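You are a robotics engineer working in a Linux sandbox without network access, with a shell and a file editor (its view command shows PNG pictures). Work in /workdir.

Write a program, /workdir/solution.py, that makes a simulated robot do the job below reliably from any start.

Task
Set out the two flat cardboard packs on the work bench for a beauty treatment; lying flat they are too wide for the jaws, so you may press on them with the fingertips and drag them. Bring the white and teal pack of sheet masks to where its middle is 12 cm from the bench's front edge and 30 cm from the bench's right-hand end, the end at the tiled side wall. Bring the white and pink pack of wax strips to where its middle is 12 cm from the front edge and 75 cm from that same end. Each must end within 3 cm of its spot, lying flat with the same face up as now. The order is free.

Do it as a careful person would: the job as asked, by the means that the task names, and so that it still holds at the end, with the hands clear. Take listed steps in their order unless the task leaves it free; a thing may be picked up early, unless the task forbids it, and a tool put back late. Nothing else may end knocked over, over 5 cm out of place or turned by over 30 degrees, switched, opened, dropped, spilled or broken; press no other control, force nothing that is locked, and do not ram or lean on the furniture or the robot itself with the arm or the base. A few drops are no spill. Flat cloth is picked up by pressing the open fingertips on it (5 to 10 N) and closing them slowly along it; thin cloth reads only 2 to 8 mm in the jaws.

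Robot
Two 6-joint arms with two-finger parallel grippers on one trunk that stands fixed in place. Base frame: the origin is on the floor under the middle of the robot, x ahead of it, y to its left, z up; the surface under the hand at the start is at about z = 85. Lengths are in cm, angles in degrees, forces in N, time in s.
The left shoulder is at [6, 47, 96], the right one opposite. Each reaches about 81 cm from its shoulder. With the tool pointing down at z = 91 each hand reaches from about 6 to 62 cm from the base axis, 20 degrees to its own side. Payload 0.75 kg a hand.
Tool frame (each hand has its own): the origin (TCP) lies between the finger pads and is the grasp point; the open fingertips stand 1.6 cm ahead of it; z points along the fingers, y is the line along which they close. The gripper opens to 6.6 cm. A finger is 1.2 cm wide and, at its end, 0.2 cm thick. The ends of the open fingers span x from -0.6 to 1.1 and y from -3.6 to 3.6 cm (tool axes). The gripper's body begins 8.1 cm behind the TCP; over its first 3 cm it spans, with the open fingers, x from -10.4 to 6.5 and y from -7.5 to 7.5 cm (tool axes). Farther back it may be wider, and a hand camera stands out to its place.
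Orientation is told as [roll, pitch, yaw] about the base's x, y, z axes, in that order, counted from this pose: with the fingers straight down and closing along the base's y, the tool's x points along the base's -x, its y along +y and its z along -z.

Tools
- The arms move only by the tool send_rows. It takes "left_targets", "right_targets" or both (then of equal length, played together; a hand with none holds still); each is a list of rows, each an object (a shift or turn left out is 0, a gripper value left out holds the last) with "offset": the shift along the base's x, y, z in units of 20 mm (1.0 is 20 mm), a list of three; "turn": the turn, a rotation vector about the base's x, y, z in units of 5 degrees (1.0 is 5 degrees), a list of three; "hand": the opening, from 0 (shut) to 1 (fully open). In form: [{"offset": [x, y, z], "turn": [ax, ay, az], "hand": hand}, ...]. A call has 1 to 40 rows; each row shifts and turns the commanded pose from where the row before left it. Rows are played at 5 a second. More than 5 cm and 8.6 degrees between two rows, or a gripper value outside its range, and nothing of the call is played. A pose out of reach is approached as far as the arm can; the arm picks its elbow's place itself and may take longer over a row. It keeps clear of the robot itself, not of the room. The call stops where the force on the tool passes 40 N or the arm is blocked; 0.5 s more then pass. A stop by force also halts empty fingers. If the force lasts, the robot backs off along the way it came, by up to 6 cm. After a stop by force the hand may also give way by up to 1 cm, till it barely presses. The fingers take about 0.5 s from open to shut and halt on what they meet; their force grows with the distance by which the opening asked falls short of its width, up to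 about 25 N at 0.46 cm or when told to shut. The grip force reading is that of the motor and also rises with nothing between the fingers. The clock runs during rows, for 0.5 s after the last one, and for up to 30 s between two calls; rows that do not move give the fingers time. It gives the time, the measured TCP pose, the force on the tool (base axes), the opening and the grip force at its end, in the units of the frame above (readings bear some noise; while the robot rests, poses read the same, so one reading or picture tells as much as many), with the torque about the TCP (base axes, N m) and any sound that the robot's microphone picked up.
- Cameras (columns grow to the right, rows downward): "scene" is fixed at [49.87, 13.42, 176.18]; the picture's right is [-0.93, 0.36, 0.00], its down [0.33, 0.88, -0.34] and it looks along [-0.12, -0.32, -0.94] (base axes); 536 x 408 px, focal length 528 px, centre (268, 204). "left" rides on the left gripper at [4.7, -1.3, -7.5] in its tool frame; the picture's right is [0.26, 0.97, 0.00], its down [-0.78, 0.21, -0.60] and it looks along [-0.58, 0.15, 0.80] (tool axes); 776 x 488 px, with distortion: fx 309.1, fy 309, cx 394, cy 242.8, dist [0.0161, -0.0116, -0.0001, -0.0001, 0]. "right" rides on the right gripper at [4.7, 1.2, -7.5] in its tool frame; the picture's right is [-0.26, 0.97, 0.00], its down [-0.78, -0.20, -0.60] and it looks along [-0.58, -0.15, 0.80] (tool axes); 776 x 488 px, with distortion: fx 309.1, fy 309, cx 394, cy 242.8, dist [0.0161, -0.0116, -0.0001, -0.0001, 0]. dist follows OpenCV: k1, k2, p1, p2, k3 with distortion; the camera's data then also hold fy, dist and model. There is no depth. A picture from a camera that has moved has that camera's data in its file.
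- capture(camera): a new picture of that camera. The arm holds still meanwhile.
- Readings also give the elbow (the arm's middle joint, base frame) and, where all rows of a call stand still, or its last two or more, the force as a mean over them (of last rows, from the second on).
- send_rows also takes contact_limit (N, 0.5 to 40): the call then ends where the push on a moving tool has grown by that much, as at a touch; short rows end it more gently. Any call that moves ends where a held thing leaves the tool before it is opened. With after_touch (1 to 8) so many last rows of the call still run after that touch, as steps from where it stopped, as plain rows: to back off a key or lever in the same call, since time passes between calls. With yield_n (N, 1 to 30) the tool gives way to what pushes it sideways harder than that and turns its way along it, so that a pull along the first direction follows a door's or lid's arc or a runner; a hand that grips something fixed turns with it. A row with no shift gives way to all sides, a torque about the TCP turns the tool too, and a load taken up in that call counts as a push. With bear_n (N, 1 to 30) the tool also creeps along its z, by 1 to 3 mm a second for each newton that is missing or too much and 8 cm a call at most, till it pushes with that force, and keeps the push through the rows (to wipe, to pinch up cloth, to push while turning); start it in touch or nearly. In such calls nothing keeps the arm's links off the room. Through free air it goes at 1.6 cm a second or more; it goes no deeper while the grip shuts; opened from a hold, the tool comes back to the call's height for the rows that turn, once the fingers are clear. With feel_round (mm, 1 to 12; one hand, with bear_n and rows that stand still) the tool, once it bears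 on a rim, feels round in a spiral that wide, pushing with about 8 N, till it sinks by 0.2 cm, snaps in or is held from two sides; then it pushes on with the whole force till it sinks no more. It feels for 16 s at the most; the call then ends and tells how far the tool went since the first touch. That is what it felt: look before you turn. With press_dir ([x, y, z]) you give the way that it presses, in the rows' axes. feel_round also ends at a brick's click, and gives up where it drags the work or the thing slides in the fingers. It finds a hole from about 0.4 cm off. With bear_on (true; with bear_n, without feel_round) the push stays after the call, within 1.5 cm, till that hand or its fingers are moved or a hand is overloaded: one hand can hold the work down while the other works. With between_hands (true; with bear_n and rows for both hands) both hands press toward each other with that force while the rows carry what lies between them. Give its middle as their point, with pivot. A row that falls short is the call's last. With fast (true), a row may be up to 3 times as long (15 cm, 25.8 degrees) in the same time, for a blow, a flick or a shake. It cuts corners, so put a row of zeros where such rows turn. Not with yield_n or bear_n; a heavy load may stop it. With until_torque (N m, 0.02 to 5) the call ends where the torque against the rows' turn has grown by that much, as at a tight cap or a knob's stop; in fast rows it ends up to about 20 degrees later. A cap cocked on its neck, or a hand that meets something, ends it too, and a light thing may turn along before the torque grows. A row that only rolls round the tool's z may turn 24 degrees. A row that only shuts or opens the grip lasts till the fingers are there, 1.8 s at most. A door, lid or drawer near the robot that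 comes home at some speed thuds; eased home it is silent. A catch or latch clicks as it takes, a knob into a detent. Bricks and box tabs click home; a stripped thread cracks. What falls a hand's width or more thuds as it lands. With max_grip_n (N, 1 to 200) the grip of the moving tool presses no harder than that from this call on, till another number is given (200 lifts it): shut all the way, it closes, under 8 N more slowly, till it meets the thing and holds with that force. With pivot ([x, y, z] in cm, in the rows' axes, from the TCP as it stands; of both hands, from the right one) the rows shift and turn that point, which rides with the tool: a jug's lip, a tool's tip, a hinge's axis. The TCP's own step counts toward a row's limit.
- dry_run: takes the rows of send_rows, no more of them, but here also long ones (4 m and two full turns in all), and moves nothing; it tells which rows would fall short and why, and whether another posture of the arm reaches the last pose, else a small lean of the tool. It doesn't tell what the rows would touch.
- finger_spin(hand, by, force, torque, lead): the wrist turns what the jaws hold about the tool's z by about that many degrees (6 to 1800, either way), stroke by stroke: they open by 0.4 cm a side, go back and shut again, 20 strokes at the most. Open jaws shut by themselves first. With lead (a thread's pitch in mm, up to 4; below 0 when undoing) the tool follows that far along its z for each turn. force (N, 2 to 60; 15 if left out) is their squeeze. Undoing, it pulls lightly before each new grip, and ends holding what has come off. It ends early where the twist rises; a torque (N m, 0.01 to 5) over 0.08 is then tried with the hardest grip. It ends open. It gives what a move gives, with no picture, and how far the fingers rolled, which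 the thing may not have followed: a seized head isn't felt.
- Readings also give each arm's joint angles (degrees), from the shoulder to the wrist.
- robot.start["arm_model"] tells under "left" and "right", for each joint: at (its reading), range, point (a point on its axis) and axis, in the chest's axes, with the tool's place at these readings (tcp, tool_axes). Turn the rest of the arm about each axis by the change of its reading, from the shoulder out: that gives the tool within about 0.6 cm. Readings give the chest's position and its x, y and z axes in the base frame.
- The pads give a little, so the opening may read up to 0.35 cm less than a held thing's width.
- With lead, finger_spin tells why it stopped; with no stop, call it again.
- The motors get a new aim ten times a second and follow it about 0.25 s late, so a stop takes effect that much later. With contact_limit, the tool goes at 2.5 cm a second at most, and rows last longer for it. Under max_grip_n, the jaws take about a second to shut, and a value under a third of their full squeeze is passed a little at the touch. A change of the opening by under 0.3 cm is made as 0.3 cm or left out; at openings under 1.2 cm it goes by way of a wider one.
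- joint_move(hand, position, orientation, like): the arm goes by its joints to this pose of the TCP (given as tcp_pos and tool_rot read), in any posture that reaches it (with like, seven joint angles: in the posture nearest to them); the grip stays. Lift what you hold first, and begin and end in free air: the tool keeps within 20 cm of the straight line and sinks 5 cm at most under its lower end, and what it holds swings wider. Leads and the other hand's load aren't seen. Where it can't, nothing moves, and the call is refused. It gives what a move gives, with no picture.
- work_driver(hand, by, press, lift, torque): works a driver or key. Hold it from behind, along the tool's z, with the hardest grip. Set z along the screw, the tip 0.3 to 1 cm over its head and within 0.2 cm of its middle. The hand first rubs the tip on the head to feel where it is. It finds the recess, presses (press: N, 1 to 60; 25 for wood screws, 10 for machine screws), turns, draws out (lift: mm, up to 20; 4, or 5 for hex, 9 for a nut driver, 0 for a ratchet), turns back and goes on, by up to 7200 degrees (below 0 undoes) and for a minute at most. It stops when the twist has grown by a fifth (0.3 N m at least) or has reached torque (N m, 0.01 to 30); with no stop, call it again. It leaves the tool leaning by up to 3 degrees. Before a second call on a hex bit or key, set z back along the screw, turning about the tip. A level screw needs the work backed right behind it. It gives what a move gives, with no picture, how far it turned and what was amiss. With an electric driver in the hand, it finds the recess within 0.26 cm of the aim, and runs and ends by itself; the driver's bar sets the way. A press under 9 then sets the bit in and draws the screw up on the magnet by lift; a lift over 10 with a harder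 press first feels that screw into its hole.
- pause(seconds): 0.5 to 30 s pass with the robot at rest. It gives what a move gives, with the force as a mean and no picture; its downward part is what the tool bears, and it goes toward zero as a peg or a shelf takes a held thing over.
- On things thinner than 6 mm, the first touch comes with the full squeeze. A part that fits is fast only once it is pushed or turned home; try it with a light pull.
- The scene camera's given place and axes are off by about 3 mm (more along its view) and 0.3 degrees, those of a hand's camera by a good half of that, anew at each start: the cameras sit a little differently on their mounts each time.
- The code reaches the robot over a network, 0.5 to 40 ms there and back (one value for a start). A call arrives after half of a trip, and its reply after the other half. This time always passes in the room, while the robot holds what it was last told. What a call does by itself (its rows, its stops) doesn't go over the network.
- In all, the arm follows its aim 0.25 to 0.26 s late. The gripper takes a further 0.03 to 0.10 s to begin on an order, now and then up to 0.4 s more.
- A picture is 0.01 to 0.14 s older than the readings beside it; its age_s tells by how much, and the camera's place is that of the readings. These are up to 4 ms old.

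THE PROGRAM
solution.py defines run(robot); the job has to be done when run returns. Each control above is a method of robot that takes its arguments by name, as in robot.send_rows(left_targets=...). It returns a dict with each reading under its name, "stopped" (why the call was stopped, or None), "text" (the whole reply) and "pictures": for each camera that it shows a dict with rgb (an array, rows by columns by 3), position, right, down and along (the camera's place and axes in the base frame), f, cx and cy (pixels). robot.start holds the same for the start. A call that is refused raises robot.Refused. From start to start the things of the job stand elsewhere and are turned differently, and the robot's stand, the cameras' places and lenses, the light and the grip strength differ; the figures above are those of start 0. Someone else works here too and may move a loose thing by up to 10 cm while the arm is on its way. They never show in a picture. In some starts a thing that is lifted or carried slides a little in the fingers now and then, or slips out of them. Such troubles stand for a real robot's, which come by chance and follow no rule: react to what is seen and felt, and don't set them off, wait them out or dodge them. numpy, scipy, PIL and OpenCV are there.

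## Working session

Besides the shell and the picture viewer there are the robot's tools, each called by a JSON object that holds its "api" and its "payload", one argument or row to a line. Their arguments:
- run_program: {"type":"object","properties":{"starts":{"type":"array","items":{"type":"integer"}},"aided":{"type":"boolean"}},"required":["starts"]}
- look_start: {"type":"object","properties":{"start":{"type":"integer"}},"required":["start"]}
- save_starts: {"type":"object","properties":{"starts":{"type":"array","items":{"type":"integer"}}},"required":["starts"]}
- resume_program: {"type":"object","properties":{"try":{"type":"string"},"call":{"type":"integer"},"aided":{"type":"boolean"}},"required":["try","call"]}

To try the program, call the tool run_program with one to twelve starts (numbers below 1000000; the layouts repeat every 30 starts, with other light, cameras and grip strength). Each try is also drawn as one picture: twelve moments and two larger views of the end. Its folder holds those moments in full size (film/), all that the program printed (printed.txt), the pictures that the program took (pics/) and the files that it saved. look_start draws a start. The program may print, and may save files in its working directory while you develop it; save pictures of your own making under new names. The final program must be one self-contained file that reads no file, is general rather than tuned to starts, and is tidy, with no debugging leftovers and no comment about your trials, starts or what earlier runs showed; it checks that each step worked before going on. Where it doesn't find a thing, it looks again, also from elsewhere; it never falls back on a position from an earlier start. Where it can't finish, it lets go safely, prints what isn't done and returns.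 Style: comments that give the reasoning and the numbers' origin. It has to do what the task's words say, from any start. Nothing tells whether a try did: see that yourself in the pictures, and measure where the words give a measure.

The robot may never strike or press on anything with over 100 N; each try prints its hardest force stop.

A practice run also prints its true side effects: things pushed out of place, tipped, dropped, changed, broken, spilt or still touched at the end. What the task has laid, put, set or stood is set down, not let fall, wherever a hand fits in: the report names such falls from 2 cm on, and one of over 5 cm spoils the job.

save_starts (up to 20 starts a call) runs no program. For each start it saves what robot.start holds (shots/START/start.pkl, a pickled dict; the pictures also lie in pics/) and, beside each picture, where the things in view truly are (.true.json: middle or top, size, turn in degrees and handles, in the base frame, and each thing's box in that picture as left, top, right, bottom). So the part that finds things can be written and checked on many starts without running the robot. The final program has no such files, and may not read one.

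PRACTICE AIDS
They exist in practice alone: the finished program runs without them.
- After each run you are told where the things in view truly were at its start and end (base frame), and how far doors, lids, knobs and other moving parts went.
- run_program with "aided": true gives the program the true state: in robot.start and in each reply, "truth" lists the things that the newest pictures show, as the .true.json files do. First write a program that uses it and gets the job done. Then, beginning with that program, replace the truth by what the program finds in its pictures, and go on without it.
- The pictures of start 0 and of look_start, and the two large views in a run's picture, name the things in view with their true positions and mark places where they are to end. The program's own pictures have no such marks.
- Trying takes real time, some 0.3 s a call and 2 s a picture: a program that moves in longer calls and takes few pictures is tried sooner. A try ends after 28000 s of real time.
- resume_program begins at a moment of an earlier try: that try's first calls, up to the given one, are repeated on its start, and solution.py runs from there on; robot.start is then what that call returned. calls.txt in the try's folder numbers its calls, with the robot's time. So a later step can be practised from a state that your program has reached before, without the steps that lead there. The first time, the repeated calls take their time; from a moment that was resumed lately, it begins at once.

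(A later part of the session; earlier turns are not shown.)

```bash
cd /workdir && sed -n 380,800p main.py; cat dbg_tail.py; cat devutil.py
```

```text
def footprint(pack, place, margin):
    return depth_inside(pack, (MAP - place.xy) @ turn2(place.yaw)) > -margin


def clutter_map(view, bench, known):
    """Where other things lie on the bench: what is clearly coloured, or darker than a shadow.
    A pack's sides and its own shadow show up to 3 cm round its outline."""
    log, seen = view.sample(MAP, BENCH_Z + 1.0)
    seen &= bench.measures(MAP)[0] > 1.0
    log = against_bench(log, seen)
    clutter = seen & ((np.ptp(log, axis=2) > 0.3) | (log.mean(axis=2) < -1.1))
    for pack, place in known.items():
        clutter &= ~footprint(pack, place, 3.0)
    return clutter


def ways(pack, place, target, blocked, bench):
    """Ways for the pack's middle as (cost, points), cheapest first: straight, round one corner,
    or along a lane. The cost is the length, plus the area of things swept over on the way."""
    steps = np.arange(-22, 23) * MAP_CELL
    outline = depth_inside(pack, grid_of(steps, steps) @ turn2(place.yaw)) > -0.5
    overlap = cv2.filter2D(blocked.astype(np.float32), -1, outline.astype(np.float32)) * MAP_CELL ** 2

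    def cost(points):
        total = 0.0
            cells = (np.linspace(a, b, 30) - WORK_LOW) / MAP_CELL
            swept = ndimage.map_coordinates(overlap, cells.T, order=1, mode="nearest").mean()
            total += 1.0 + distance(a, b) * (1.0 + swept)
        return total

    first, last = bench.measures(place.xy)[1], bench.measures(target)[1]
    detours = [[]]
    for lane in np.arange(9.0, 28.0, 3.0):  # from 9 cm on, a pack lies wholly on the bench
        detours.append([bench.point(lane, first), bench.point(lane, last)])
        detours += [[bench.point(lane, along)] for along in np.linspace(first, last, 5)]
    routes = [[place.xy, *corners, target] for corners in detours]
    return sorted(((cost(route), route) for route in routes), key=lambda way: way[0])


# ------------------------------------------------------------------------------ the hands

TOOL_DOWN = np.diag([-1.0, 1.0, -1.0])  # the tool's axes at orientation [0, 0, 0]
TIP = np.array([1.1, 0.0, 1.6])  # the fingertips' edge that is lowest when the tool leans out
LOOK = np.array([-4.0, 0.0, 12.6])  # a pack here in the tool frame shows whole between the fingers
SHUT, HALF, OPEN = 0.0, 0.5, 1.0  # half open, both fingertips fit well inside the narrower pack


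def leaning(yaw, lean):
    """Fingers down and leaning toward the direction `yaw`, with both tips at one height."""
    return Rotation.from_euler("xyz", [0.0, -lean, yaw], degrees=True).as_matrix() @ TOOL_DOWN


class Hand:
    def __init__(self, robot, side):
        self.robot, self.side, self.reading = robot, side, robot.start
        self.sign = 1.0 if side == "left" else -1.0
        model = robot.start["arm_model"][side]
        shoulder, elbow, wrist = (np.array(model["point"][k]) for k in (1, 3, 5))
        self.shoulder = shoulder + robot.start["chest position"]
        self.span = distance(shoulder, elbow) + distance(elbow, wrist)
        self.tool_length = distance(wrist, model["tcp"])

    def pose(self):
        turn = Rotation.from_euler("xyz", self.reading[self.side + "_tool_rot"], degrees=True)
        return np.array(self.reading[self.side + "_tcp_pos"]), turn.as_matrix() @ TOOL_DOWN

    def tip(self):
        position, axes = self.pose()
        return position + axes @ TIP

    def look(self):
        return View(self.robot.capture(camera=self.side)["pictures"][self.side], self.pose()[0])

    def stance(self, points):
        """Tool axes with which the fingertips reach all these points, or None.

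        Leaning out adds reach. At least 10 degrees, more than the wrist's error, keeps one edge
        of the tips down; at most 35 keeps the camera 4 cm up. Near full stretch the arm holds
        a force badly, so 6 cm of its span are left unused if possible, and 2.5 cm always.
        """
        heading = np.mean(points, axis=0) - self.shoulder
        for lean in range(10, 36, 5):
            axes = leaning(np.degrees(np.arctan2(heading[1], heading[0])), lean)
            to_wrist = axes @ TIP + self.tool_length * axes[:, 2]
            spare = self.span - max(distance(point - to_wrist, self.shoulder) for point in points)
            if spare > 6.0:
                break
        return axes if spare > 2.5 else None

    def send(self, shifts, turns=None, opening=None, **options):
        """Play rows given in cm and degrees (the robot's units are 2 cm and 5 degrees)."""
        turns = np.zeros_like(shifts) if turns is None else turns
        rows = [{"offset": (s / 2.0).tolist(), "turn": (t / 5.0).tolist()}
                for s, t in zip(shifts, turns)]
        if opening is not None:
            rows[0]["hand"] = opening
        self.reading = self.robot.send_rows(**{self.side + "_targets": rows}, **options)
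        if self.reading["stopped"]:
            raise Trouble(f"the {self.side} arm stopped: {self.reading['stopped']}")

    def go(self, position, axes, opening=None, within=2.0):
        """Move the TCP in free air. The soft joints leave an error, which is then taken up."""
        for attempt in range(4):
            here, now = self.pose()
            shift, turn = position - here, Rotation.from_matrix(axes @ now.T).as_rotvec(degrees=True)
            if attempt and np.linalg.norm(shift) < within and np.linalg.norm(turn) < 4.0:
                return
            # About 10 cm or 20 degrees a second, eased in and out, then two rows to settle.
            count = min(38, 3 + int(max(np.linalg.norm(shift) / 2.0, np.linalg.norm(turn) / 4.0)))
            ease = np.sin(np.pi * (np.arange(count) + 0.5) / count)
            share = np.r_[ease / ease.sum(), 0.0, 0.0]
            self.send(np.outer(share, shift), np.outer(share, turn), opening)
        if distance(position, self.pose()[0]) > 2.0 * within:
            raise Trouble(f"the {self.side} hand does not get to {np.round(position)}")

    def press(self, force, shift=(0.0, 0.0)):
        """Bear straight down while moving along the bench at 5 cm a second, or standing."""
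        count = max(4, int(np.ceil(np.linalg.norm(shift))))
        self.send(np.tile(at_height(shift, 0.0) / count, (count, 1)), bear_n=force,
                  press_dir=[0.0, 0.0, -1.0])

    def lift(self):
        """Rise straight till the tips are 2.5 cm over the thicker pack. After pressing, the
        first centimetres of the command only take the load off, so the height is read back."""
        for _ in range(5):
            missing = max(map(top_of, PACKS)) + 2.5 - self.tip()[2]
            if missing < 0:
                return
            self.send(np.tile(UP * (missing + 2.0) / 5, (5, 1)))
        raise Trouble(f"the {self.side} hand does not lift")

    def park(self):
        """High in front of its shoulder, clear of the bench and of the scene camera's view.
        With the fingers shut, the right camera sees the bench's corner and the packs from here."""
        self.lift()
        self.go(np.array([24.0, 43.0 * self.sign, 120.0]), leaning(0.0, 7.0), SHUT)

    def vantages(self):
        """Views from the parking place and then from other places over the front edge."""
        yield self.look()
        for x, y, z, lean in ((24.0, 35.0, 122.0, 0.0), (26.0, 28.0, 120.0, 15.0),
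                              (28.0, 12.0, 116.0, 15.0)):
            self.go(np.array([x, y * self.sign, z]), leaning(0.0, lean), SHUT)
            yield self.look()


# -------------------------------------------------------------------------------- the job

# One drag: the hand, its tool axes, where it presses (in u, v) and the way of the pack's middle.
Stroke = namedtuple("Stroke", "pack hand axes grip route cost")


class Job:
    def __init__(self, robot):
        self.robot = robot
        self.left, self.right = Hand(robot, "left"), Hand(robot, "right")
        self.bench = Bench()
        self.places = {}  # the latest sighting of each pack
        self.clutter = None
        # Rubber tips grip card better than card grips the bench, so a light press carries it.
        self.force = dict.fromkeys(PACKS, 5.0)

    def survey(self):
        """With both hands parked, find the packs, the bench's edges and the other things."""
        expected, self.places, front = self.places, {}, None
        for _ in range(3):
            scene = View(self.robot.capture(camera="scene")["pictures"]["scene"])
            found = {pack: find_pack(scene, pack) for pack in PACKS}
            self.places.update({pack: seen for pack, seen in found.items() if seen})
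            front = front_edge(scene, 8.0) if front is None else front
            if front is not None and len(self.places) == len(PACKS):
                break
        if front is not None and self.places:
            self.measure_bench(scene, front)
        if not self.bench.corners:
            raise Trouble("the bench's front edge and right-hand end were not found")
        for pack in PACKS:
            if pack not in self.places:
                self.search(pack, expected.get(pack))
        self.clutter = clutter_map(scene, self.bench, self.places)

    def measure_bench(self, scene, front):
        """The scene camera seldom shows the bench's end, so the right hand's camera is used."""
        corner = None
        for tries, view in enumerate(self.right.vantages()):
            corner = bench_corner(view, front) if correct_pose(view, front, self.places) else None
            if corner is not None or self.bench.corners:
                break
        if tries:
            self.right.park()
        corner = bench_corner(scene, front) if corner is None else corner
        if corner is not None:
            self.bench.add(corner, front)

    def search(self, pack, last):
        """Look for a pack with the hands' cameras: where it was left, then along the bench."""
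        if last and self.inspect(pack, last.xy):
            return
        for hand in (self.right, self.left):
            seen = next(filter(None, (find_pack(view, pack) for view in hand.vantages())), None)
            hand.park()
            if seen and self.inspect(pack, seen.xy):
                return

    def inspect(self, pack, xy):
        """Measure a pack from close by, where the camera's tilt error matters little."""
        hand, point = self.nearest(xy), at_height(xy, top_of(pack))
        axes = hand.stance([point])
        if axes is None:
            return False
        hand.go(point - axes @ LOOK, axes, OPEN)
        seen = find_pack(hand.look(), pack, xy)
        hand.park()
        if seen:
            self.places[pack] = seen
        return bool(seen)

    def nearest(self, xy):
        return min((self.left, self.right), key=lambda hand: distance(xy, hand.shoulder[:2]))

    def error(self, pack):
        return distance(self.places[pack].xy, self.bench.spot(pack))

    def plan(self, pack):
        """The next stroke for a pack, or None if no hand reaches it.

        The hand nearest the spot takes it there. If that one can't reach the pack, the other
        first brings it to the spots' line midway between the shoulders, which both reach.
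        """
        place, spot = self.places[pack], self.bench.spot(pack)
        home = self.nearest(spot)
        other = self.left if home is self.right else self.right
        midway = spot - self.bench.left * spot[1] / self.bench.left[1]
        blocked = self.clutter.copy()
        for neighbour, where in self.places.items():
            if neighbour is not pack:
                blocked |= footprint(neighbour, where, 0.0)
        options = [(hand, ways(pack, place, target, blocked, self.bench))
                   for hand, target in ((home, spot), (other, midway))]
        # Pressed in the middle, a pack hardly turns; nearer an end only where reach needs it.
        for grip in (np.array([u, 0.0]) for u in (0.0, -2.5, 2.5, -5.0, 5.0)):
            offset = turn2(place.yaw) @ grip
            if self.bench.measures(place.xy + offset)[0] < 3.5:
                continue  # a pack that overhangs the front edge would tip
            for hand, choices in options:
                for cost, route in choices:
                    axes = hand.stance(at_height(np.array(route) + offset, top_of(pack)))
                    if axes is not None and cost < choices[0][0] + 10.0:
                        detour = cost - distance(route[0], route[-1])
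                        return Stroke(pack, hand, axes, grip, route, detour)
        return None

    def carry_out(self, stroke):
        """Get onto the pack and drag it. Someone may move it at any time, so it is checked
        from the looking pose, from just above, and under the fingers."""
        pack, hand, doubted = stroke.pack, stroke.hand, False
        for _ in range(6):
            xy = self.places[pack].xy
            hand.lift()
            hand.go(at_height(xy, top_of(pack)) - stroke.axes @ LOOK, stroke.axes, OPEN)
            seen = find_pack(hand.look(), pack, xy)
            if seen is None:
                raise Trouble(f"the {pack.name} are no longer in front of the hand")
            if distance(seen.xy, xy) > 2.0:
                print(f"The {pack.name} lie elsewhere now; aiming anew.")
                self.places[pack] = seen
                stroke, doubted = self.plan(pack), False
                if stroke is None or stroke.hand is not hand:
                    return
            # If a close check failed but the pack has not moved, that check is what is at fault.
            elif self.land(stroke, seen, check=not doubted):
                self.drag(stroke, seen, check=not doubted)
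                return
            else:
                doubted = True

    def land(self, stroke, seen, check):
        """Set the fingertips down on the pack, and tell whether they rest on it."""
        pack, hand = stroke.pack, stroke.hand
        top = top_of(pack)
        touch = at_height(seen.xy + turn2(seen.yaw) @ stroke.grip, top) - stroke.axes @ TIP
        hand.go(touch + 3.0 * UP, stroke.axes, HALF, within=0.8)
        if check and not confirm_pack(hand.look(), pack, seen.xy, seen.yaw):
            return False
        # The force reading is mostly joint friction, so the touch is told by the height: the
        # tips stop sinking. They sink about 1 cm a call and so stop short of the bench if the
        # pack is gone.
        hand.go(touch + 1.2 * UP, stroke.axes, within=0.8)
        for _ in range(6):
            before = hand.tip()[2]
            hand.press(self.force[pack])
            height = hand.tip()[2]
            if height < top - 1.2:
                return False
            if before - height < 0.15 and height < top + 1.0:
                return not check or bool(confirm_pack(hand.look(), pack, seen.xy, seen.yaw))
        return False

    def drag(self, stroke, seen, check):
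        """Drag in legs of up to 6 cm, checking after each that the pack has come along."""
        pack, hand = stroke.pack, stroke.hand
        xy, yaw = seen.xy, seen.yaw
        for a, b in zip(stroke.route, stroke.route[1:]):
            legs = int(np.ceil(distance(a, b) / 6.0))
            for _ in range(legs):
                before = hand.tip()
                hand.press(self.force[pack], (b - a) / legs)
                moved = hand.tip() - before
                xy = xy + moved[:2]
                self.places[pack] = seen._replace(xy=xy, yaw=yaw)
                under = confirm_pack(hand.look(), pack, xy, yaw) if check else self.places[pack]
                if under is None or moved[2] < -1.0:
                    self.force[pack] = min(self.force[pack] + 2.5, 10.0)
                    raise Trouble(f"the {pack.name} did not stay under the fingers")
                xy, yaw = under.xy, under.yaw

    def work(self):
        """Survey and stroke in turn. Three strokes do as a rule; twelve leave room for mishaps."""
        self.left.park()
        self.right.park()
        self.survey()
        for _ in range(12):
            plans = [self.plan(pack) for pack in self.places if self.error(pack) > AIMED]
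            if not any(plans):
                return
            # The order is free: the pack with the clearer way goes first.
            stroke = min(filter(None, plans), key=lambda plan: round(plan.cost / 5.0))
            try:
                self.carry_out(stroke)
            except Trouble as trouble:
                print(f"Looking again: {trouble}.")
            stroke.hand.park()
            self.survey()

    def let_go(self):
        for hand in (self.left, self.right):
            try:
                hand.park()
            except (Trouble, self.robot.Refused) as trouble:
                print(f"Could not park: {trouble}.")

    def report(self):
        for pack in PACKS:
            if pack in self.places and self.bench.corners:
                from_front, from_end = self.bench.measures(self.places[pack].xy)
                verdict = "Done" if self.error(pack) < ALLOWED else "NOT done"
                print(f"{verdict}: the {pack.name} lie {from_front:.1f} cm from the front edge "
                      f"and {from_end:.1f} cm from the right-hand end.")
            else:
                print(f"NOT done: the {pack.name} could not be measured.")


def run(robot):
    job = Job(robot)
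    try:
        job.work()
    except (Trouble, robot.Refused) as trouble:
        print(f"Giving up: {trouble}.")
        job.let_go()
    job.report()


# ---- development logging only
import pickle as _pk
_run = run
_TXT = []
def _wrap(name, fmt):
    f = globals()[name]
    def g(*a, **k):
        r = f(*a, **k); _TXT.append('    ' + name + ' ' + fmt(a, k, r)); return r
    globals()[name] = g
_wrap('fit_pack', lambda a, k, r: f"{a[1].colour} {'hand' if a[0].pivot is not None else 'scene'} {'guess '+str(np.round(k['guess'],1)) if k.get('guess') else 'search'} -> {np.round(r.xy,1)} {r.yaw:.0f} {r.colour:.2f} {r.ink:.2f}")
for _n in ('front_edge', 'bench_corner'): _wrap(_n, lambda a, k, r: str(None if r is None else np.round(r, 1).tolist()))
_wrap('correct_pose', lambda a, k, r: str(r))
_co = Job.carry_out
def _co2(self, s):
    _TXT.append(f"STROKE {s.pack.colour} {s.hand.side} grip {s.grip} route {np.round(s.route,1).tolist()} cost {s.cost:.1f}"); return _co(self, s)
Job.carry_out = _co2
def print(*a, _p=print):
    _TXT.append('PRINT ' + ' '.join(map(str, a))); _p(*a)
class _Spy:
    def __init__(s, r): s.r = r; s.start = r.start; s.Refused = r.Refused; s.log = []; s.T = {}
    def capture(s, camera):
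        r = s.r.capture(camera=camera)
        s.T.update({t['name'][:3]: t for t in r.get('truth', []) if t['name'] in ('sheet masks box', 'wax strips box')})
        s.log.append((len(_TXT), camera, r['pictures'][camera], dict(s.T), r.get(camera + '_tcp_pos'), r.get(camera + '_grip_width')))
        _TXT.append(f"  cap#{len(s.log)-1} {camera} " + str([(k, t['centre'][:2], t['yaw']) for k, t in s.T.items()])); return r
    def send_rows(s, **k):
        r = s.r.send_rows(**k); h = 'left' if 'left_targets' in k else 'right'
        d = np.sum([q['offset'] for q in k[h + '_targets']], 0) * 2
        _TXT.append(f"{r['time']} {h} {'bear' if 'bear_n' in k else 'move'} {np.round(d,1)} -> {r[h+'_tcp_pos']} {r[h+'_tool_rot']} F {r[h+'_force']} elb {r[h+'_joint angles'][3]} {r['stopped']}"); return r
def run(robot):
    s = _Spy(robot)
    try: _run(s)
    finally:
        _pk.dump(s.log, open('log.pkl', 'wb')); open('txt.txt', 'w').write('\n'.join(_TXT) + '\n')
import json,pickle,numpy as np,cv2,glob,os
def start(i): return pickle.load(open(f'/workdir/shots/{i}/start.pkl','rb'))
def truth(i):
    T={}
    for c in ['scene','left','right']:
        for t in json.load(open(f'/workdir/shots/{i}/pics/000_{c}.true.json'))['things']: T.setdefault(t['name'],t)
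    return T
def corner(i):
    i%=30
    x=34 if i in (1,4,5,7,10,11,13,15,17,24,28,29) else 29
    y=-68 if i in (7,18,24,26,29) else -63
    return np.array([x,y],float)
def proj(p,P):
    d=np.asarray(P,float)-p['position']; x=d@p['right']; y=d@p['down']; z=d@p['along']; x=x/z;y=y/z
    if 'dist' in p:
        k=p['dist']; r=x*x+y*y; s=1+k[0]*r+k[1]*r*r; x=x*s;y=y*s
    return np.stack([p['cx']+p['f']*x,p['cy']+p['f']*y],-1)
def ortho(p,z,x0,x1,y0,y1,res):
    X,Y=np.meshgrid(np.arange(x1,x0,-res),np.arange(y1,y0,-res),indexing='ij')
    uv=proj(p,np.stack([X,Y,np.full_like(X,z)],-1)).astype(np.float32)
    return cv2.remap(p['rgb'],uv[...,0],uv[...,1],cv2.INTER_CUBIC)
def outline(t):
    a=np.radians(t['yaw']); u=np.array([np.cos(a),np.sin(a),0]); v=np.array([-np.sin(a),np.cos(a),0]); c=np.r_[t['centre'][:2],t['foot_top_z'][1]]
    return np.array([c+u*t['size'][0]/2*i+v*t['size'][1]/2*j for i,j in((1,1),(1,-1),(-1,-1),(-1,1),(1,1))])
def poly(im,p,P,col):
    for a,b in zip(P[:-1],P[1:]):
        Q=np.linspace(a,b,30); Q=Q[(Q-p['position'])@p['along']>2]
        if len(Q)<2: continue
        uv=proj(p,Q); uv=uv[(np.abs(uv-[388,244])<520).all(1)]
        if len(uv)>1: cv2.polylines(im,[(uv*16).astype(np.int32)],False,col,1,cv2.LINE_AA,4)
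def overlay(p,things,c):
    im=p['rgb'][...,::-1].copy()
    for t in things:
        if t['name'] in('sheet masks box','wax strips box'): poly(im,p,outline(t),(0,0,255))
    poly(im,p,np.array([[c[0],40,85],[c[0],c[1],85],[70,c[1],85]]),(0,0,255))
    return im
def tcp_of(p,hand):
    # tool axes from the camera's axes and mount
    s=1 if hand=='left' else -1
    M=np.array([[0.2556*s,0.9667,0],[-0.776,0.2052*s,-0.596],[-0.577,0.1525*s,0.803]])
    A=np.array([p['right'],p['down'],p['along']]); R=A.T@np.linalg.inv(M.T)
    return p['position']-R@np.array([4.7,-1.25*s,-7.5])
```

```bash
cd /workdir && cat main.py dbg_tail.py > solution.py && ls runs runs/007_start9 && cat runs/007_start9/printed.txt
```

```text
runs:
003_start0
004_start2
004_start4
005_start26
005_start4
005_start8
005_start9
006_start1
006_start26
006_start9
007_start9

runs/007_start9:
calls.txt
film
film.png
log.pkl
pics
printed.txt
solution.py
txt.txt
The wax strips lie elsewhere now; aiming anew.
Done: the sheet masks lie 11.6 cm from the front edge and 30.3 cm from the right-hand end.
Done: the wax strips lie 12.0 cm from the front edge and 75.1 cm from the right-hand end.
```

{"api": "run_program", "payload": {
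  "starts": [4,10,17,24,29,22],
  "aided": true
}}

```text
start 4: the program ran to its end; ended at 141 s after 86 calls; force stops 0; side effects: none; picture: runs/008_start4/film.png
truly, at the start (base frame, cm): sheet masks box middle [52.6, -23.9, 86.7], turned -90.0 degrees; wax strips box middle [54.1, -2.9, 86.5], turned -90.0 degrees; soap end middle [69.0, 5.6, 85.7], turned -40.0 degrees; make-up brush middle [66.8, -7.6, 85.8], turned -174.0 degrees; yellow glass cloth middle [67.0, 22.8, 86.1], its own corners [[61.1, 29.6, 85.3], [60.6, 28.6, 85.8], [59.1, 27.8, 86.0], [61.3, 29.6, 86.8]], 29% lying open; make-up brush middle [70.3, -7.6, 85.8], turned -174.0 degrees; soap end middle [73.0, 6.8, 85.7], turned -65.0 degrees; rinsing cup middle [68.0, -38.0, 90.0], turned -90.0 degrees
truly, at the end (base frame, cm): sheet masks box middle [46.2, -34.1, 86.7], turned -84.0 degrees; wax strips box middle [45.4, 11.9, 86.5], turned -89.0 degrees
truly, parts that move: top far right bench drawer slides from 0 (shut) to 380 (open) mm: 0 at the start, 0 to 0 on the way, 0 at the end; make-up brush cleaner start button slides from 0 (shut) to 4 (open) mm: -0 at the start, -0 to -0 on the way, -0 at the end; second far right bench drawer slides from 0 (shut) to 380 (open) mm: 0 at the start, 0 to 0 on the way, 0 at the end
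The sheet masks lie elsewhere now; aiming anew.
Done: the sheet masks lie 12.3 cm from the front edge and 29.3 cm from the right-hand end.
Done: the wax strips lie 11.6 cm from the front edge and 75.1 cm from the right-hand end.

start 10: the program ran to its end; ended at 105 s after 64 calls; force stops 0; side effects: none; picture: runs/008_start10/film.png
truly, at the start (base frame, cm): sheet masks box middle [42.9, -23.3, 86.7], turned -90.0 degrees; work bench front top [47.8, 35.0, 85.0], turned -90.0 degrees; wax strips box middle [53.2, -11.0, 86.5], turned -90.0 degrees; rinsing cup middle [68.0, -38.0, 90.0], turned -90.0 degrees; cleaning sponge middle [68.0, -54.0, 86.6]; top far right bench drawer middle [52.5, -38.5, 69.2], slid to 0.0 (shut 0.0, open 38.0); measuring jug middle [76.0, -25.0, 92.2], turned 110.0 degrees; make-up brush middle [66.8, -7.6, 85.8], turned -174.0 degrees
truly, at the end (base frame, cm): sheet masks box middle [45.3, -32.4, 86.7], turned -90.0 degrees; work bench front top [47.8, 35.0, 85.0], turned -90.0 degrees; wax strips box middle [45.4, 12.7, 86.5], turned -89.0 degrees
truly, parts that move: top far right bench drawer slides from 0 (shut) to 380 (open) mm: 0 at the start, 0 to 0 on the way, 0 at the end; second far right bench drawer slides from 0 (shut) to 380 (open) mm: 0 at the start, 0 to 0 on the way, 0 at the end; make-up brush cleaner start button slides from 0 (shut) to 4 (open) mm: -0 at the start, -0 to -0 on the way, -0 at the end
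Done: the sheet masks lie 11.5 cm from the front edge and 30.2 cm from the right-hand end.
Done: the wax strips lie 11.7 cm from the front edge and 75.3 cm from the right-hand end.

start 17: the program ran to its end; ended at 151 s after 85 calls; force stops 0; side effects: none; picture: runs/008_start17/film.png
truly, at the start (base frame, cm): sheet masks box middle [53.0, -25.4, 86.7], turned -90.0 degrees; wax strips box middle [51.5, -13.8, 86.5], turned -90.0 degrees; rinsing cup middle [68.0, -38.0, 90.0], turned -90.0 degrees; top far right bench drawer middle [52.5, -38.5, 69.2], slid to 0.0 (shut 0.0, open 38.0)
truly, at the end (base frame, cm): sheet masks box middle [45.5, -32.7, 86.7], turned -90.0 degrees; wax strips box middle [45.4, 12.2, 86.5], turned -90.0 degrees
truly, parts that move: top far right bench drawer slides from 0 (shut) to 380 (open) mm: 0 at the start, 0 to 0 on the way, 0 at the end; make-up brush cleaner start button slides from 0 (shut) to 4 (open) mm: -0 at the start, -0 to -0 on the way, -0 at the end; second far right bench drawer slides from 0 (shut) to 380 (open) mm: 0 at the start, 0 to 0 on the way, 0 at the end
Looking again: the sheet masks are no longer in front of the hand.
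Looking again: the wax strips did not stay under the fingers.
Done: the sheet masks lie 11.7 cm from the front edge and 30.3 cm from the right-hand end.
Done: the wax strips lie 11.6 cm from the front edge and 75.3 cm from the right-hand end.

start 24: the program ran to its end; ended at 104 s after 62 calls; force stops 0; side effects: none; picture: runs/008_start24/film.png
truly, at the start (base frame, cm): sheet masks box middle [53.3, -28.9, 86.7], turned -90.0 degrees; wax strips box middle [49.0, -13.2, 86.5], turned -90.0 degrees; rinsing cup middle [68.0, -43.0, 90.0], turned -90.0 degrees; top far right bench drawer middle [52.5, -43.5, 69.2], slid to 0.0 (shut 0.0, open 38.0); soap end middle [69.0, 0.6, 85.7], turned -40.0 degrees; make-up brush middle [66.8, -12.6, 85.8], turned -174.0 degrees
truly, at the end (base frame, cm): sheet masks box middle [45.6, -38.2, 86.7], turned -89.0 degrees; wax strips box middle [45.3, 7.0, 86.5], turned -90.0 degrees
truly, parts that move: top far right bench drawer slides from 0 (shut) to 380 (open) mm: 0 at the start, 0 to 0 on the way, 0 at the end; make-up brush cleaner start button slides from 0 (shut) to 4 (open) mm: -0 at the start, -0 to -0 on the way, -0 at the end; second far right bench drawer slides from 0 (shut) to 380 (open) mm: 0 at the start, 0 to 0 on the way, 0 at the end; battery tester test button slides from 0 (shut) to 4 (open) mm: -0 at the start, -0 to -0 on the way, -0 at the end
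Done: the sheet masks lie 11.8 cm from the front edge and 29.8 cm from the right-hand end.
Done: the wax strips lie 11.6 cm from the front edge and 75.0 cm from the right-hand end.

start 29: the program ran to its end; ended at 110 s after 66 calls; force stops 0; side effects: none; picture: runs/008_start29/film.png
truly, at the start (base frame, cm): sheet masks box middle [43.5, -30.1, 86.7], turned -90.0 degrees; work bench front top [47.8, 30.0, 85.0], turned -90.0 degrees; wax strips box middle [50.1, -10.5, 86.5], turned -90.0 degrees; vitamin tablet middle [65.0, 47.0, 85.3], turned -90.0 degrees; vitamin tablet middle [65.0, 44.0, 85.3], turned -90.0 degrees; vitamin tablet middle [65.0, 50.0, 85.3], turned -90.0 degrees; sunday lid middle [64.3, 57.8, 87.2], turned to -0.0 degrees (shut 0.0, open 110.0); dosing cup middle [63.8, 34.0, 87.8], turned -90.0 degrees; saturday lid middle [64.3, 60.7, 87.2], turned to -0.0 degrees (shut 0.0, open 110.0); friday lid middle [64.3, 63.6, 87.2], turned to -0.0 degrees (shut 0.0, open 110.0); electric toothbrush button middle [72.3, 56.0, 95.0], slid to -0.0 (shut 0.0, open 0.4); thursday lid middle [64.3, 66.5, 87.2], turned to -0.0 degrees (shut 0.0, open 110.0); weekly pill box middle [64.5, 66.5, 86.0], turned -90.0 degrees; wednesday lid middle [64.3, 69.4, 87.2], turned to -0.0 degrees (shut 0.0, open 110.0); electric toothbrush middle [74.0, 56.0, 96.1], turned -90.0 degrees; rechargeable battery middle [73.1, 46.9, 86.1], turned 94.0 degrees
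truly, at the end (base frame, cm): sheet masks box middle [45.6, -37.4, 86.7], turned -91.0 degrees; wax strips box middle [45.6, 7.2, 86.5], turned -91.0 degrees
truly, parts that move: sunday lid turns from 0 (shut) to 110 (open) degrees: -0 at the start, -0 to -0 on the way, -0 at the end; saturday lid turns from 0 (shut) to 110 (open) degrees: -0 at the start, -0 to -0 on the way, -0 at the end; friday lid turns from 0 (shut) to 110 (open) degrees: -0 at the start, -0 to -0 on the way, -0 at the end; electric toothbrush button slides from 0 (shut) to 4 (open) mm: -0 at the start, -0 to -0 on the way, -0 at the end; thursday lid turns from 0 (shut) to 110 (open) degrees: -0 at the start, -0 to -0 on the way, -0 at the end; wednesday lid turns from 0 (shut) to 110 (open) degrees: -0 at the start, -0 to -0 on the way, -0 at the end; top far right bench drawer slides from 0 (shut) to 380 (open) mm: 0 at the start, 0 to 0 on the way, 0 at the end; make-up brush cleaner start button slides from 0 (shut) to 4 (open) mm: -0 at the start, -0 to -0 on the way, -0 at the end
The sheet masks lie elsewhere now; aiming anew.
Done: the sheet masks lie 11.7 cm from the front edge and 30.5 cm from the right-hand end.
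Done: the wax strips lie 11.7 cm from the front edge and 74.9 cm from the right-hand end.

start 22: the program ran to its end; ended at 71 s after 44 calls; force stops 0; side effects: none; picture: runs/008_start22/film.png
truly, at the start (base frame, cm): sheet masks box middle [43.3, -20.5, 86.7], turned -90.0 degrees; work bench front top [42.8, 35.0, 85.0], turned -90.0 degrees; wax strips box middle [34.5, -7.3, 86.5], turned -90.0 degrees; soap end middle [64.0, 5.6, 85.7], turned -40.0 degrees; make-up brush middle [61.8, -7.6, 85.8], turned -174.0 degrees; yellow glass cloth middle [62.0, 22.8, 86.1], its own corners [[56.1, 29.6, 85.3], [55.6, 28.5, 85.8], [54.1, 27.7, 86.0], [56.3, 29.6, 86.8]], 29% lying open; rinsing cup middle [63.0, -38.0, 90.0], turned -90.0 degrees; make-up brush middle [65.3, -7.6, 85.8], turned -174.0 degrees; soap end middle [68.0, 6.8, 85.7], turned -65.0 degrees
truly, at the end (base frame, cm): sheet masks box middle [40.9, -32.2, 86.7], turned -92.0 degrees; wax strips box middle [40.2, 12.7, 86.5], turned -91.0 degrees
truly, parts that move: top far right bench drawer slides from 0 (shut) to 380 (open) mm: 0 at the start, 0 to 0 on the way, 0 at the end; make-up brush cleaner start button slides from 0 (shut) to 4 (open) mm: -0 at the start, -0 to -0 on the way, -0 at the end; second far right bench drawer slides from 0 (shut) to 380 (open) mm: 0 at the start, 0 to 0 on the way, 0 at the end
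Done: the sheet masks lie 12.0 cm from the front edge and 30.5 cm from the right-hand end.
Done: the wax strips lie 11.5 cm from the front edge and 75.2 cm from the right-hand end.
```

```bash
cd /workdir && cut -c1-230 runs/008_start17/txt.txt
```

```text
5.4 left move [-4.5 37.6 11.8] -> [24.23, 43.03, 120.24] [-0.8, -6.1, 0.2] F [0.3, -1.9, -9.6] elb 89.2 None
8.9 right move [ -8.3 -11.7  14.1] -> [24.38, -42.89, 119.85] [0.1, -6.2, -0.1] F [1.2, 1.7, -9.4] elb 90.1 None
  cap#0 scene [('she', [53.0, -25.4], -90.0), ('wax', [51.5, -13.8], -90.0)]
    fit_pack teal scene search -> [ 53.2 -25.9] 0 0.99 0.89
    fit_pack pink scene search -> [ 51.7 -14.3] 0 0.99 0.92
    front_edge [[34.2, 29.6], [33.9, -58.4]]
  cap#1 right [('she', [53.0, -25.4], -90.0), ('wax', [51.5, -13.8], -90.0)]
    front_edge [[32.7, -7.8], [33.9, -58.4]]
    fit_pack teal hand search -> [ 52.5 -22.8] 1 0.98 0.26
    fit_pack pink hand search -> [ 50.3 -12.4] 3 0.99 0.90
    correct_pose True
    bench_corner [33.9, -63.5]
STROKE teal right grip [0. 0.] route [[53.2, -25.9], [46.0, -33.5]] cost 1.0
16.2 right move [ 23.1  14.8 -19.6] -> [46.76, -28.36, 100.15] [0.2, -10.6, 21.4] F [-16.0, -7.3, -5.5] elb 87.8 None
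  cap#2 right [('she', [53.0, -25.4], -90.0), ('wax', [51.5, -13.8], -90.0)]
    fit_pack teal hand search -> [ 52.7 -25. ] 0 0.99 0.92
19.3 right move [ 6.6  3.7 -6.9] -> [53.41, -24.76, 93.24] [0.1, -10.0, 21.8] F [-18.2, -8.4, -2.0] elb 73.9 None
  cap#3 right [('she', [46.6, -27.8], -90.0), ('wax', [51.5, -13.8], -90.0)]
    fit_pack teal hand guess [ 52.7 -25.    0.3] -> [ 56.7 -27. ] -4 0.30 0.58
21.8 right move [-5.9 -3.4  7. ] -> [47.97, -27.73, 99.05] [0.1, -8.8, 21.8] F [18.6, 8.0, 0.6] elb 84.0 None
  cap#4 right [('she', [46.6, -27.8], -90.0), ('wax', [51.5, -13.8], -90.0)]
    fit_pack teal hand search -> [ 46.4 -27.5] -1 0.76 0.90
PRINT Looking again: the sheet masks are no longer in front of the hand.
27.3 right move [-24.  -15.3  21. ] -> [24.28, -42.92, 121.12] [-0.3, -7.6, 0.1] F [3.2, 1.9, -8.3] elb 87.2 None
  cap#5 scene [('she', [46.6, -27.8], -90.0), ('wax', [51.5, -13.8], -90.0)]
    fit_pack teal scene search -> [ 46.7 -28.3] 0 0.99 0.87
    fit_pack pink scene search -> [ 51.7 -14.3] 0 0.99 0.92
    front_edge [[34.2, 29.6], [33.9, -58.4]]
  cap#6 right [('she', [46.6, -27.8], -90.0), ('wax', [51.5, -13.8], -90.0)]
    front_edge [[32.7, -11.6], [33.9, -59.1]]
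    fit_pack teal hand search -> [ 45.5 -26.1] 2 0.99 0.87
    fit_pack pink hand search -> [ 50.  -11.9] 2 0.99 0.90
    correct_pose True
    bench_corner [33.9, -63.5]
STROKE teal right grip [0. 0.] route [[46.7, -28.3], [46.0, -33.5]] cost 1.0
34.5 right move [ 16.8  12.3 -20.9] -> [40.17, -31.04, 100.55] [0.2, -10.4, 21.0] F [-11.4, -6.3, -2.5] elb 103.9 None
  cap#7 right [('she', [46.6, -27.8], -90.0), ('wax', [51.5, -13.8], -90.0)]
    fit_pack teal hand search -> [ 46.3 -27.4] 0 0.99 0.91
37.7 right move [ 6.9  3.9 -7.3] -> [46.83, -27.17, 93.1] [0.1, -10.2, 21.9] F [-13.7, -7.5, 0.0] elb 95.0 None
  cap#8 right [('she', [46.6, -27.8], -90.0), ('wax', [51.5, -13.8], -90.0)]
    fit_pack teal hand guess [ 46.3 -27.4   0.4] -> [ 46.5 -27.8] -0 0.95 0.67
39.4 right move [ 0.2  0.1 -1.6] -> [47.36, -26.95, 91.57] [-0.2, -10.1, 22.0] F [-11.9, -6.4, 1.2] elb 94.9 None
40.7 right bear [0. 0. 0.] -> [47.74, -26.78, 90.87] [-0.2, -10.8, 22.0] F [2.8, 0.9, 7.5] elb 95.2 None
42.0 right bear [0. 0. 0.] -> [47.82, -26.72, 90.31] [-0.1, -11.3, 22.1] F [2.2, 1.2, 16.7] elb 95.9 None
43.3 right bear [0. 0. 0.] -> [47.82, -26.72, 90.31] [-0.1, -11.3, 22.1] F [-3.3, -1.9, 8.0] elb 95.9 None
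  cap#9 right [('she', [46.6, -27.8], -90.0), ('wax', [51.5, -13.8], -90.0)]
    fit_pack teal hand guess [ 46.3 -27.4   0.4] -> [ 46.6 -27.8] -3 0.79 0.73
45.2 right bear [-0.7 -5.2  0. ] -> [47.17, -30.97, 90.29] [0.6, -11.6, 21.9] F [14.5, 11.4, 11.0] elb 102.1 None
  cap#10 right [('she', [46.0, -31.9], -90.0), ('wax', [51.5, -13.8], -90.0)]
    fit_pack teal hand guess [ 45.7 -31.6   0.4] -> [ 45.8 -32. ] -1 0.82 0.70
46.9 right move [0.  0.  4.5] -> [46.66, -32.04, 92.41] [0.2, -8.3, 21.9] F [0.0, 0.0, -9.4] elb 99.2 None
48.4 right move [0.  0.  2.3] -> [46.67, -32.06, 94.77] [0.2, -8.2, 21.9] F [-0.3, 1.2, -10.2] elb 96.6 None
53.3 right move [-22.7 -10.9  25.2] -> [24.84, -42.72, 121.46] [-0.5, -8.1, 0.6] F [2.8, 1.1, -9.1] elb 85.9 None
  cap#11 scene [('she', [45.5, -32.7], -90.0), ('wax', [51.5, -13.8], -90.0)]
    fit_pack teal scene search -> [ 45.7 -33.2] 0 0.99 0.89
    fit_pack pink scene search -> [ 51.7 -14.3] 0 0.99 0.92
    front_edge [[34.2, 29.6], [33.9, -58.4]]
  cap#12 right [('she', [45.5, -32.7], -90.0), ('wax', [51.5, -13.8], -90.0)]
    front_edge [[32.8, -14.5], [33.8, -58.8]]
    fit_pack teal hand search -> [ 45.  -30.5] 2 0.98 0.87
    fit_pack pink hand search -> [ 50.2 -12.2] 2 0.99 0.90
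    correct_pose True
    bench_corner [33.9, -63.5]
STROKE pink right grip [0. 0.] route [[51.7, -14.3], [46.1, 0.0]] cost 1.0
61.1 right move [ 19.8  21.8 -24.5] -> [43.75, -21.4, 97.13] [0.8, -30.4, 41.9] F [-12.0, -7.8, -2.3] elb 108.3 None
  cap#13 right [('she', [45.5, -32.7], -90.0), ('wax', [51.5, -13.8], -90.0)]
    fit_pack pink hand search -> [ 51.5 -14.1] 0 0.99 0.92
64.3 right move [ 7.9  7.4 -4.2] -> [51.88, -14.05, 92.7] [0.1, -30.7, 42.8] F [-16.7, -10.1, -1.7] elb 85.1 None
  cap#14 right [('she', [45.5, -32.7], -90.0), ('wax', [51.5, -13.8], -90.0)]
    fit_pack pink hand guess [ 51.5 -14.1   0.2] -> [ 51.7 -14.1] -0 0.98 0.88
66.0 right move [-0.2  0.1 -1.6] -> [51.82, -13.77, 91.7] [-0.5, -30.3, 43.1] F [3.7, 0.4, 6.8] elb 85.3 None
67.3 right bear [0. 0. 0.] -> [51.81, -13.81, 90.59] [-0.5, -30.3, 43.0] F [3.2, 1.1, 6.3] elb 86.3 None
68.6 right bear [0. 0. 0.] -> [51.88, -13.72, 90.07] [-0.5, -30.9, 42.9] F [2.1, 1.9, 10.3] elb 86.9 None
69.9 right bear [0. 0. 0.] -> [51.89, -13.71, 90.05] [-0.5, -30.9, 42.9] F [1.3, 0.8, 9.6] elb 86.9 None
  cap#15 right [('she', [45.5, -32.7], -90.0), ('wax', [51.6, -13.7], -90.0)]
    fit_pack pink hand guess [ 51.5 -14.1   0.2] -> [ 51.9 -14.1] -4 0.98 0.40
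71.8 right bear [-1.9  4.8  0. ] -> [50.5, -9.58, 90.02] [-0.6, -31.5, 42.5] F [-12.0, -14.7, 7.8] elb 83.3 None
  cap#16 right [('she', [45.5, -32.7], -90.0), ('wax', [50.3, -9.6], -90.0)]
    fit_pack pink hand guess [ 50.1 -10.    0.2] -> [ 50.6 -10. ] -3 0.99 0.37
PRINT Looking again: the wax strips did not stay under the fingers.
73.5 right move [0.  0.  4.9] -> [49.5, -9.36, 90.88] [-0.3, -27.3, 43.2] F [0.1, -0.6, -8.9] elb 79.9 None
75.0 right move [0. 0. 4.] -> [49.7, -9.12, 94.81] [-0.3, -27.2, 43.2] F [-0.7, -0.9, -10.1] elb 74.9 None
81.3 right move [-25.7 -33.9  25.2] -> [24.81, -42.49, 122.66] [-0.6, -9.2, 0.3] F [2.2, 3.2, -5.3] elb 82.7 None
83.0 right move [-0.8 -0.5 -2.7] -> [23.81, -43.17, 120.36] [0.2, -7.1, -0.4] F [8.2, 4.6, 13.1] elb 89.7 None
  cap#17 scene [('she', [45.5, -32.7], -90.0), ('wax', [49.8, -9.5], -90.0)]
    fit_pack teal scene search -> [ 45.7 -33.2] 0 0.99 0.88
    fit_pack pink scene search -> [ 50.1 -10. ] -0 0.99 0.92
    front_edge [[34.2, 29.6], [33.9, -58.4]]
  cap#18 right [('she', [45.5, -32.7], -90.0), ('wax', [49.8, -9.5], -90.0)]
    front_edge [[40.7, -1.8], [44.1, -34.7]]
    fit_pack teal hand search -> [ 45.1 -30.5] 3 0.98 0.87
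    fit_pack pink hand search -> [48.3 -7.8] 2 0.99 0.90
    correct_pose False
    bench_corner [33.9, -63.7]
STROKE pink right grip [0. 0.] route [[50.1, -10.0], [46.1, 0.0]] cost 1.0
91.4 right move [ 19.4  26.3 -23.4] -> [42.43, -17.34, 96.67] [0.4, -29.9, 44.6] F [-11.1, -8.9, -0.4] elb 105.5 None
  cap#19 right [('she', [45.5, -32.7], -90.0), ('wax', [49.8, -9.5], -90.0)]
    fit_pack pink hand search -> [49.9 -9.8] -0 0.99 0.92
94.7 right move [ 7.6  7.6 -3.7] -> [50.21, -9.79, 92.85] [0.1, -30.1, 45.1] F [-15.6, -13.8, -1.8] elb 80.4 None
  cap#20 right [('she', [45.5, -32.7], -90.0), ('wax', [49.8, -9.5], -90.0)]
    fit_pack pink hand guess [49.9 -9.8 -0.1] -> [50.  -9.8] -1 0.98 0.89
96.3 right move [-0.2  0.1 -1.7] -> [50.18, -9.4, 91.55] [0.1, -30.5, 45.2] F [3.0, 2.5, 6.8] elb 81.3 None
97.7 right bear [0. 0. 0.] -> [50.23, -9.41, 90.36] [0.0, -30.5, 45.1] F [3.6, 3.0, 5.7] elb 82.2 None
99.0 right bear [0. 0. 0.] -> [50.37, -9.3, 90.05] [-0.1, -31.4, 45.0] F [0.9, 0.3, 10.6] elb 82.9 None
100.3 right bear [0. 0. 0.] -> [50.4, -9.27, 90.04] [-0.1, -31.6, 45.0] F [2.2, 0.7, 12.1] elb 83.0 None
  cap#21 right [('she', [45.5, -32.7], -90.0), ('wax', [50.0, -9.4], -90.0)]
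    fit_pack pink hand guess [49.9 -9.8 -0.1] -> [50.5 -9.8] -3 0.98 0.41
102.2 right bear [-2.  5.  0.] -> [48.99, -4.92, 89.96] [-0.2, -32.5, 44.3] F [-10.7, -16.7, 10.8] elb 77.9 None
  cap#22 right [('she', [45.5, -32.7], -90.0), ('wax', [48.7, -5.0], -91.0)]
    fit_pack pink hand guess [48.5 -5.4 -0.1] -> [49.1 -5.5] -3 0.98 0.42
104.1 right bear [-2.  5.  0.] -> [47.29, 0.06, 89.96] [-0.2, -32.8, 44.3] F [-8.1, -18.1, 10.9] elb 69.5 None
  cap#23 right [('she', [45.5, -32.7], -90.0), ('wax', [47.0, -0.1], -91.0)]
    fit_pack pink hand guess [47.4 -0.5 -2.5] -> [47.4 -0.5] -4 0.98 0.46
105.8 right move [0. 0. 5.] -> [46.11, 0.22, 90.9] [-0.4, -28.6, 44.9] F [-6.0, -9.1, -6.0] elb 65.6 None
107.3 right move [0. 0. 4.] -> [46.22, 0.51, 93.92] [-0.5, -27.6, 45.1] F [-1.0, -3.0, -8.7] elb 59.5 None
114.2 right move [-22.2 -43.5  26.1] -> [24.53, -42.65, 122.97] [-0.3, -9.0, 0.2] F [1.9, 2.4, -9.5] elb 82.0 None
115.9 right move [-0.5 -0.4 -3. ] -> [23.9, -43.07, 120.31] [0.3, -7.7, 0.0] F [8.6, 3.5, 12.9] elb 90.0 None
  cap#24 scene [('she', [45.5, -32.7], -90.0), ('wax', [46.2, 0.1], -91.0)]
    fit_pack teal scene search -> [ 45.7 -33.2] 0 0.99 0.88
    fit_pack pink scene search -> [46.4 -0.4] -0 0.99 0.91
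    front_edge [[34.2, 29.6], [33.9, -58.4]]
  cap#25 right [('she', [45.5, -32.7], -90.0), ('wax', [46.2, 0.1], -91.0)]
    front_edge [[32.7, -9.5], [33.9, -58.8]]
    fit_pack teal hand search -> [ 44.6 -30.7] 2 0.98 0.86
    fit_pack pink hand search -> [43.9  2.8] 2 0.97 0.89
    correct_pose True
    bench_corner [33.9, -63.5]
STROKE pink left grip [0. 0.] route [[46.4, -0.4], [46.1, 11.5]] cost 1.0
124.5 left move [ 15.4 -36.4 -23.3] -> [39.05, 7.11, 96.59] [0.0, -30.1, -45.8] F [-8.8, 12.2, -0.2] elb 93.8 None
  cap#26 left [('she', [45.5, -32.7], -90.0), ('wax', [46.2, 0.1], -91.0)]
    fit_pack pink hand search -> [45.6 -0.4] -6 0.98 0.90
127.8 left move [ 6.6 -7.6 -3.7] -> [45.62, -0.61, 92.72] [-0.2, -30.3, -46.2] F [-15.8, 19.2, -2.8] elb 66.2 None
  cap#27 left [('she', [45.5, -32.7], -90.0), ('wax', [46.2, 0.1], -91.0)]
    fit_pack pink hand guess [45.6 -0.4 -6.1] -> [46.2 -0.1] -6 0.96 0.89
129.5 left move [ 0.1  0.1 -1.6] -> [45.94, -0.72, 91.87] [0.2, -30.7, -46.1] F [3.7, -5.0, 6.2] elb 66.6 None
131.0 left move [-0.3  0.3 -0.7] -> [45.65, -0.41, 90.95] [-0.1, -29.7, -45.6] F [4.1, -5.6, 5.1] elb 67.6 None
132.3 left bear [0. 0. 0.] -> [45.65, -0.41, 90.03] [-0.2, -29.9, -45.6] F [3.7, -5.7, 6.4] elb 68.7 None
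133.6 left bear [0. 0. 0.] -> [45.79, -0.57, 89.76] [-0.2, -30.8, -45.8] F [5.8, -7.0, 11.3] elb 69.3 None
134.9 left bear [0. 0. 0.] -> [45.81, -0.59, 89.75] [-0.2, -30.9, -45.8] F [7.0, -9.9, 13.4] elb 69.4 None
  cap#28 left [('she', [45.5, -32.7], -90.0), ('wax', [46.3, -0.1], -91.0)]
    fit_pack pink hand guess [45.6 -0.4 -6.1] -> [46.2 -0.5] -3 0.99 0.78
136.8 left bear [-0.2  5.9  0. ] -> [45.38, 4.53, 89.72] [-0.2, -31.7, -46.4] F [11.7, -17.0, 12.5] elb 84.5 None
  cap#29 left [('she', [45.5, -32.7], -90.0), ('wax', [46.0, 5.0], -91.0)]
    fit_pack pink hand guess [45.2  4.7 -6.1] -> [45.8  4.5] -4 0.99 0.83
138.7 left bear [-0.2  5.9  0. ] -> [45.37, 10.38, 89.66] [-0.1, -32.0, -46.5] F [11.5, -15.8, 11.7] elb 96.7 None
  cap#30 left [('she', [45.5, -32.7], -90.0), ('wax', [46.0, 10.9], -90.0)]
    fit_pack pink hand guess [45.8 10.4 -4.2] -> [45.7 10.6] -7 0.98 0.79
140.3 left move [0.  0.  5.3] -> [44.88, 11.71, 91.43] [-0.5, -27.4, -45.6] F [-2.7, 2.1, -9.8] elb 94.4 None
141.9 left move [0.  0.  3.5] -> [44.98, 11.68, 94.85] [-0.5, -27.4, -45.6] F [-1.1, 1.2, -9.8] elb 91.0 None
147.8 left move [-21.   31.3  25.2] -> [24.83, 42.67, 122.12] [0.7, -8.6, -0.2] F [-0.2, -2.2, -10.8] elb 84.1 None
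149.5 left move [-0.8  0.3 -2.1] -> [23.88, 43.07, 120.55] [0.0, -7.6, 0.4] F [7.3, -4.1, 13.1] elb 89.3 None
  cap#31 scene [('she', [45.5, -32.7], -90.0), ('wax', [45.4, 12.2], -90.0)]
    fit_pack teal scene search -> [ 45.7 -33.2] 0 0.99 0.88
    fit_pack pink scene search -> [45.7 11.7] 0 0.99 0.91
    front_edge [[34.2, 29.6], [33.9, -58.4]]
  cap#32 right [('she', [45.5, -32.7], -90.0), ('wax', [45.4, 12.2], -90.0)]
    front_edge [[32.7, -9.7], [33.9, -58.5]]
    fit_pack teal hand search -> [ 44.6 -31. ] 2 0.98 0.87
    fit_pack pink hand search -> [59.3 -0.9] 3 0.00 0.65
    correct_pose True
    bench_corner [33.9, -63.6]
PRINT Done: the sheet masks lie 11.7 cm from the front edge and 30.3 cm from the right-hand end.
PRINT Done: the wax strips lie 11.6 cm from the front edge and 75.3 cm from the right-hand end.
```

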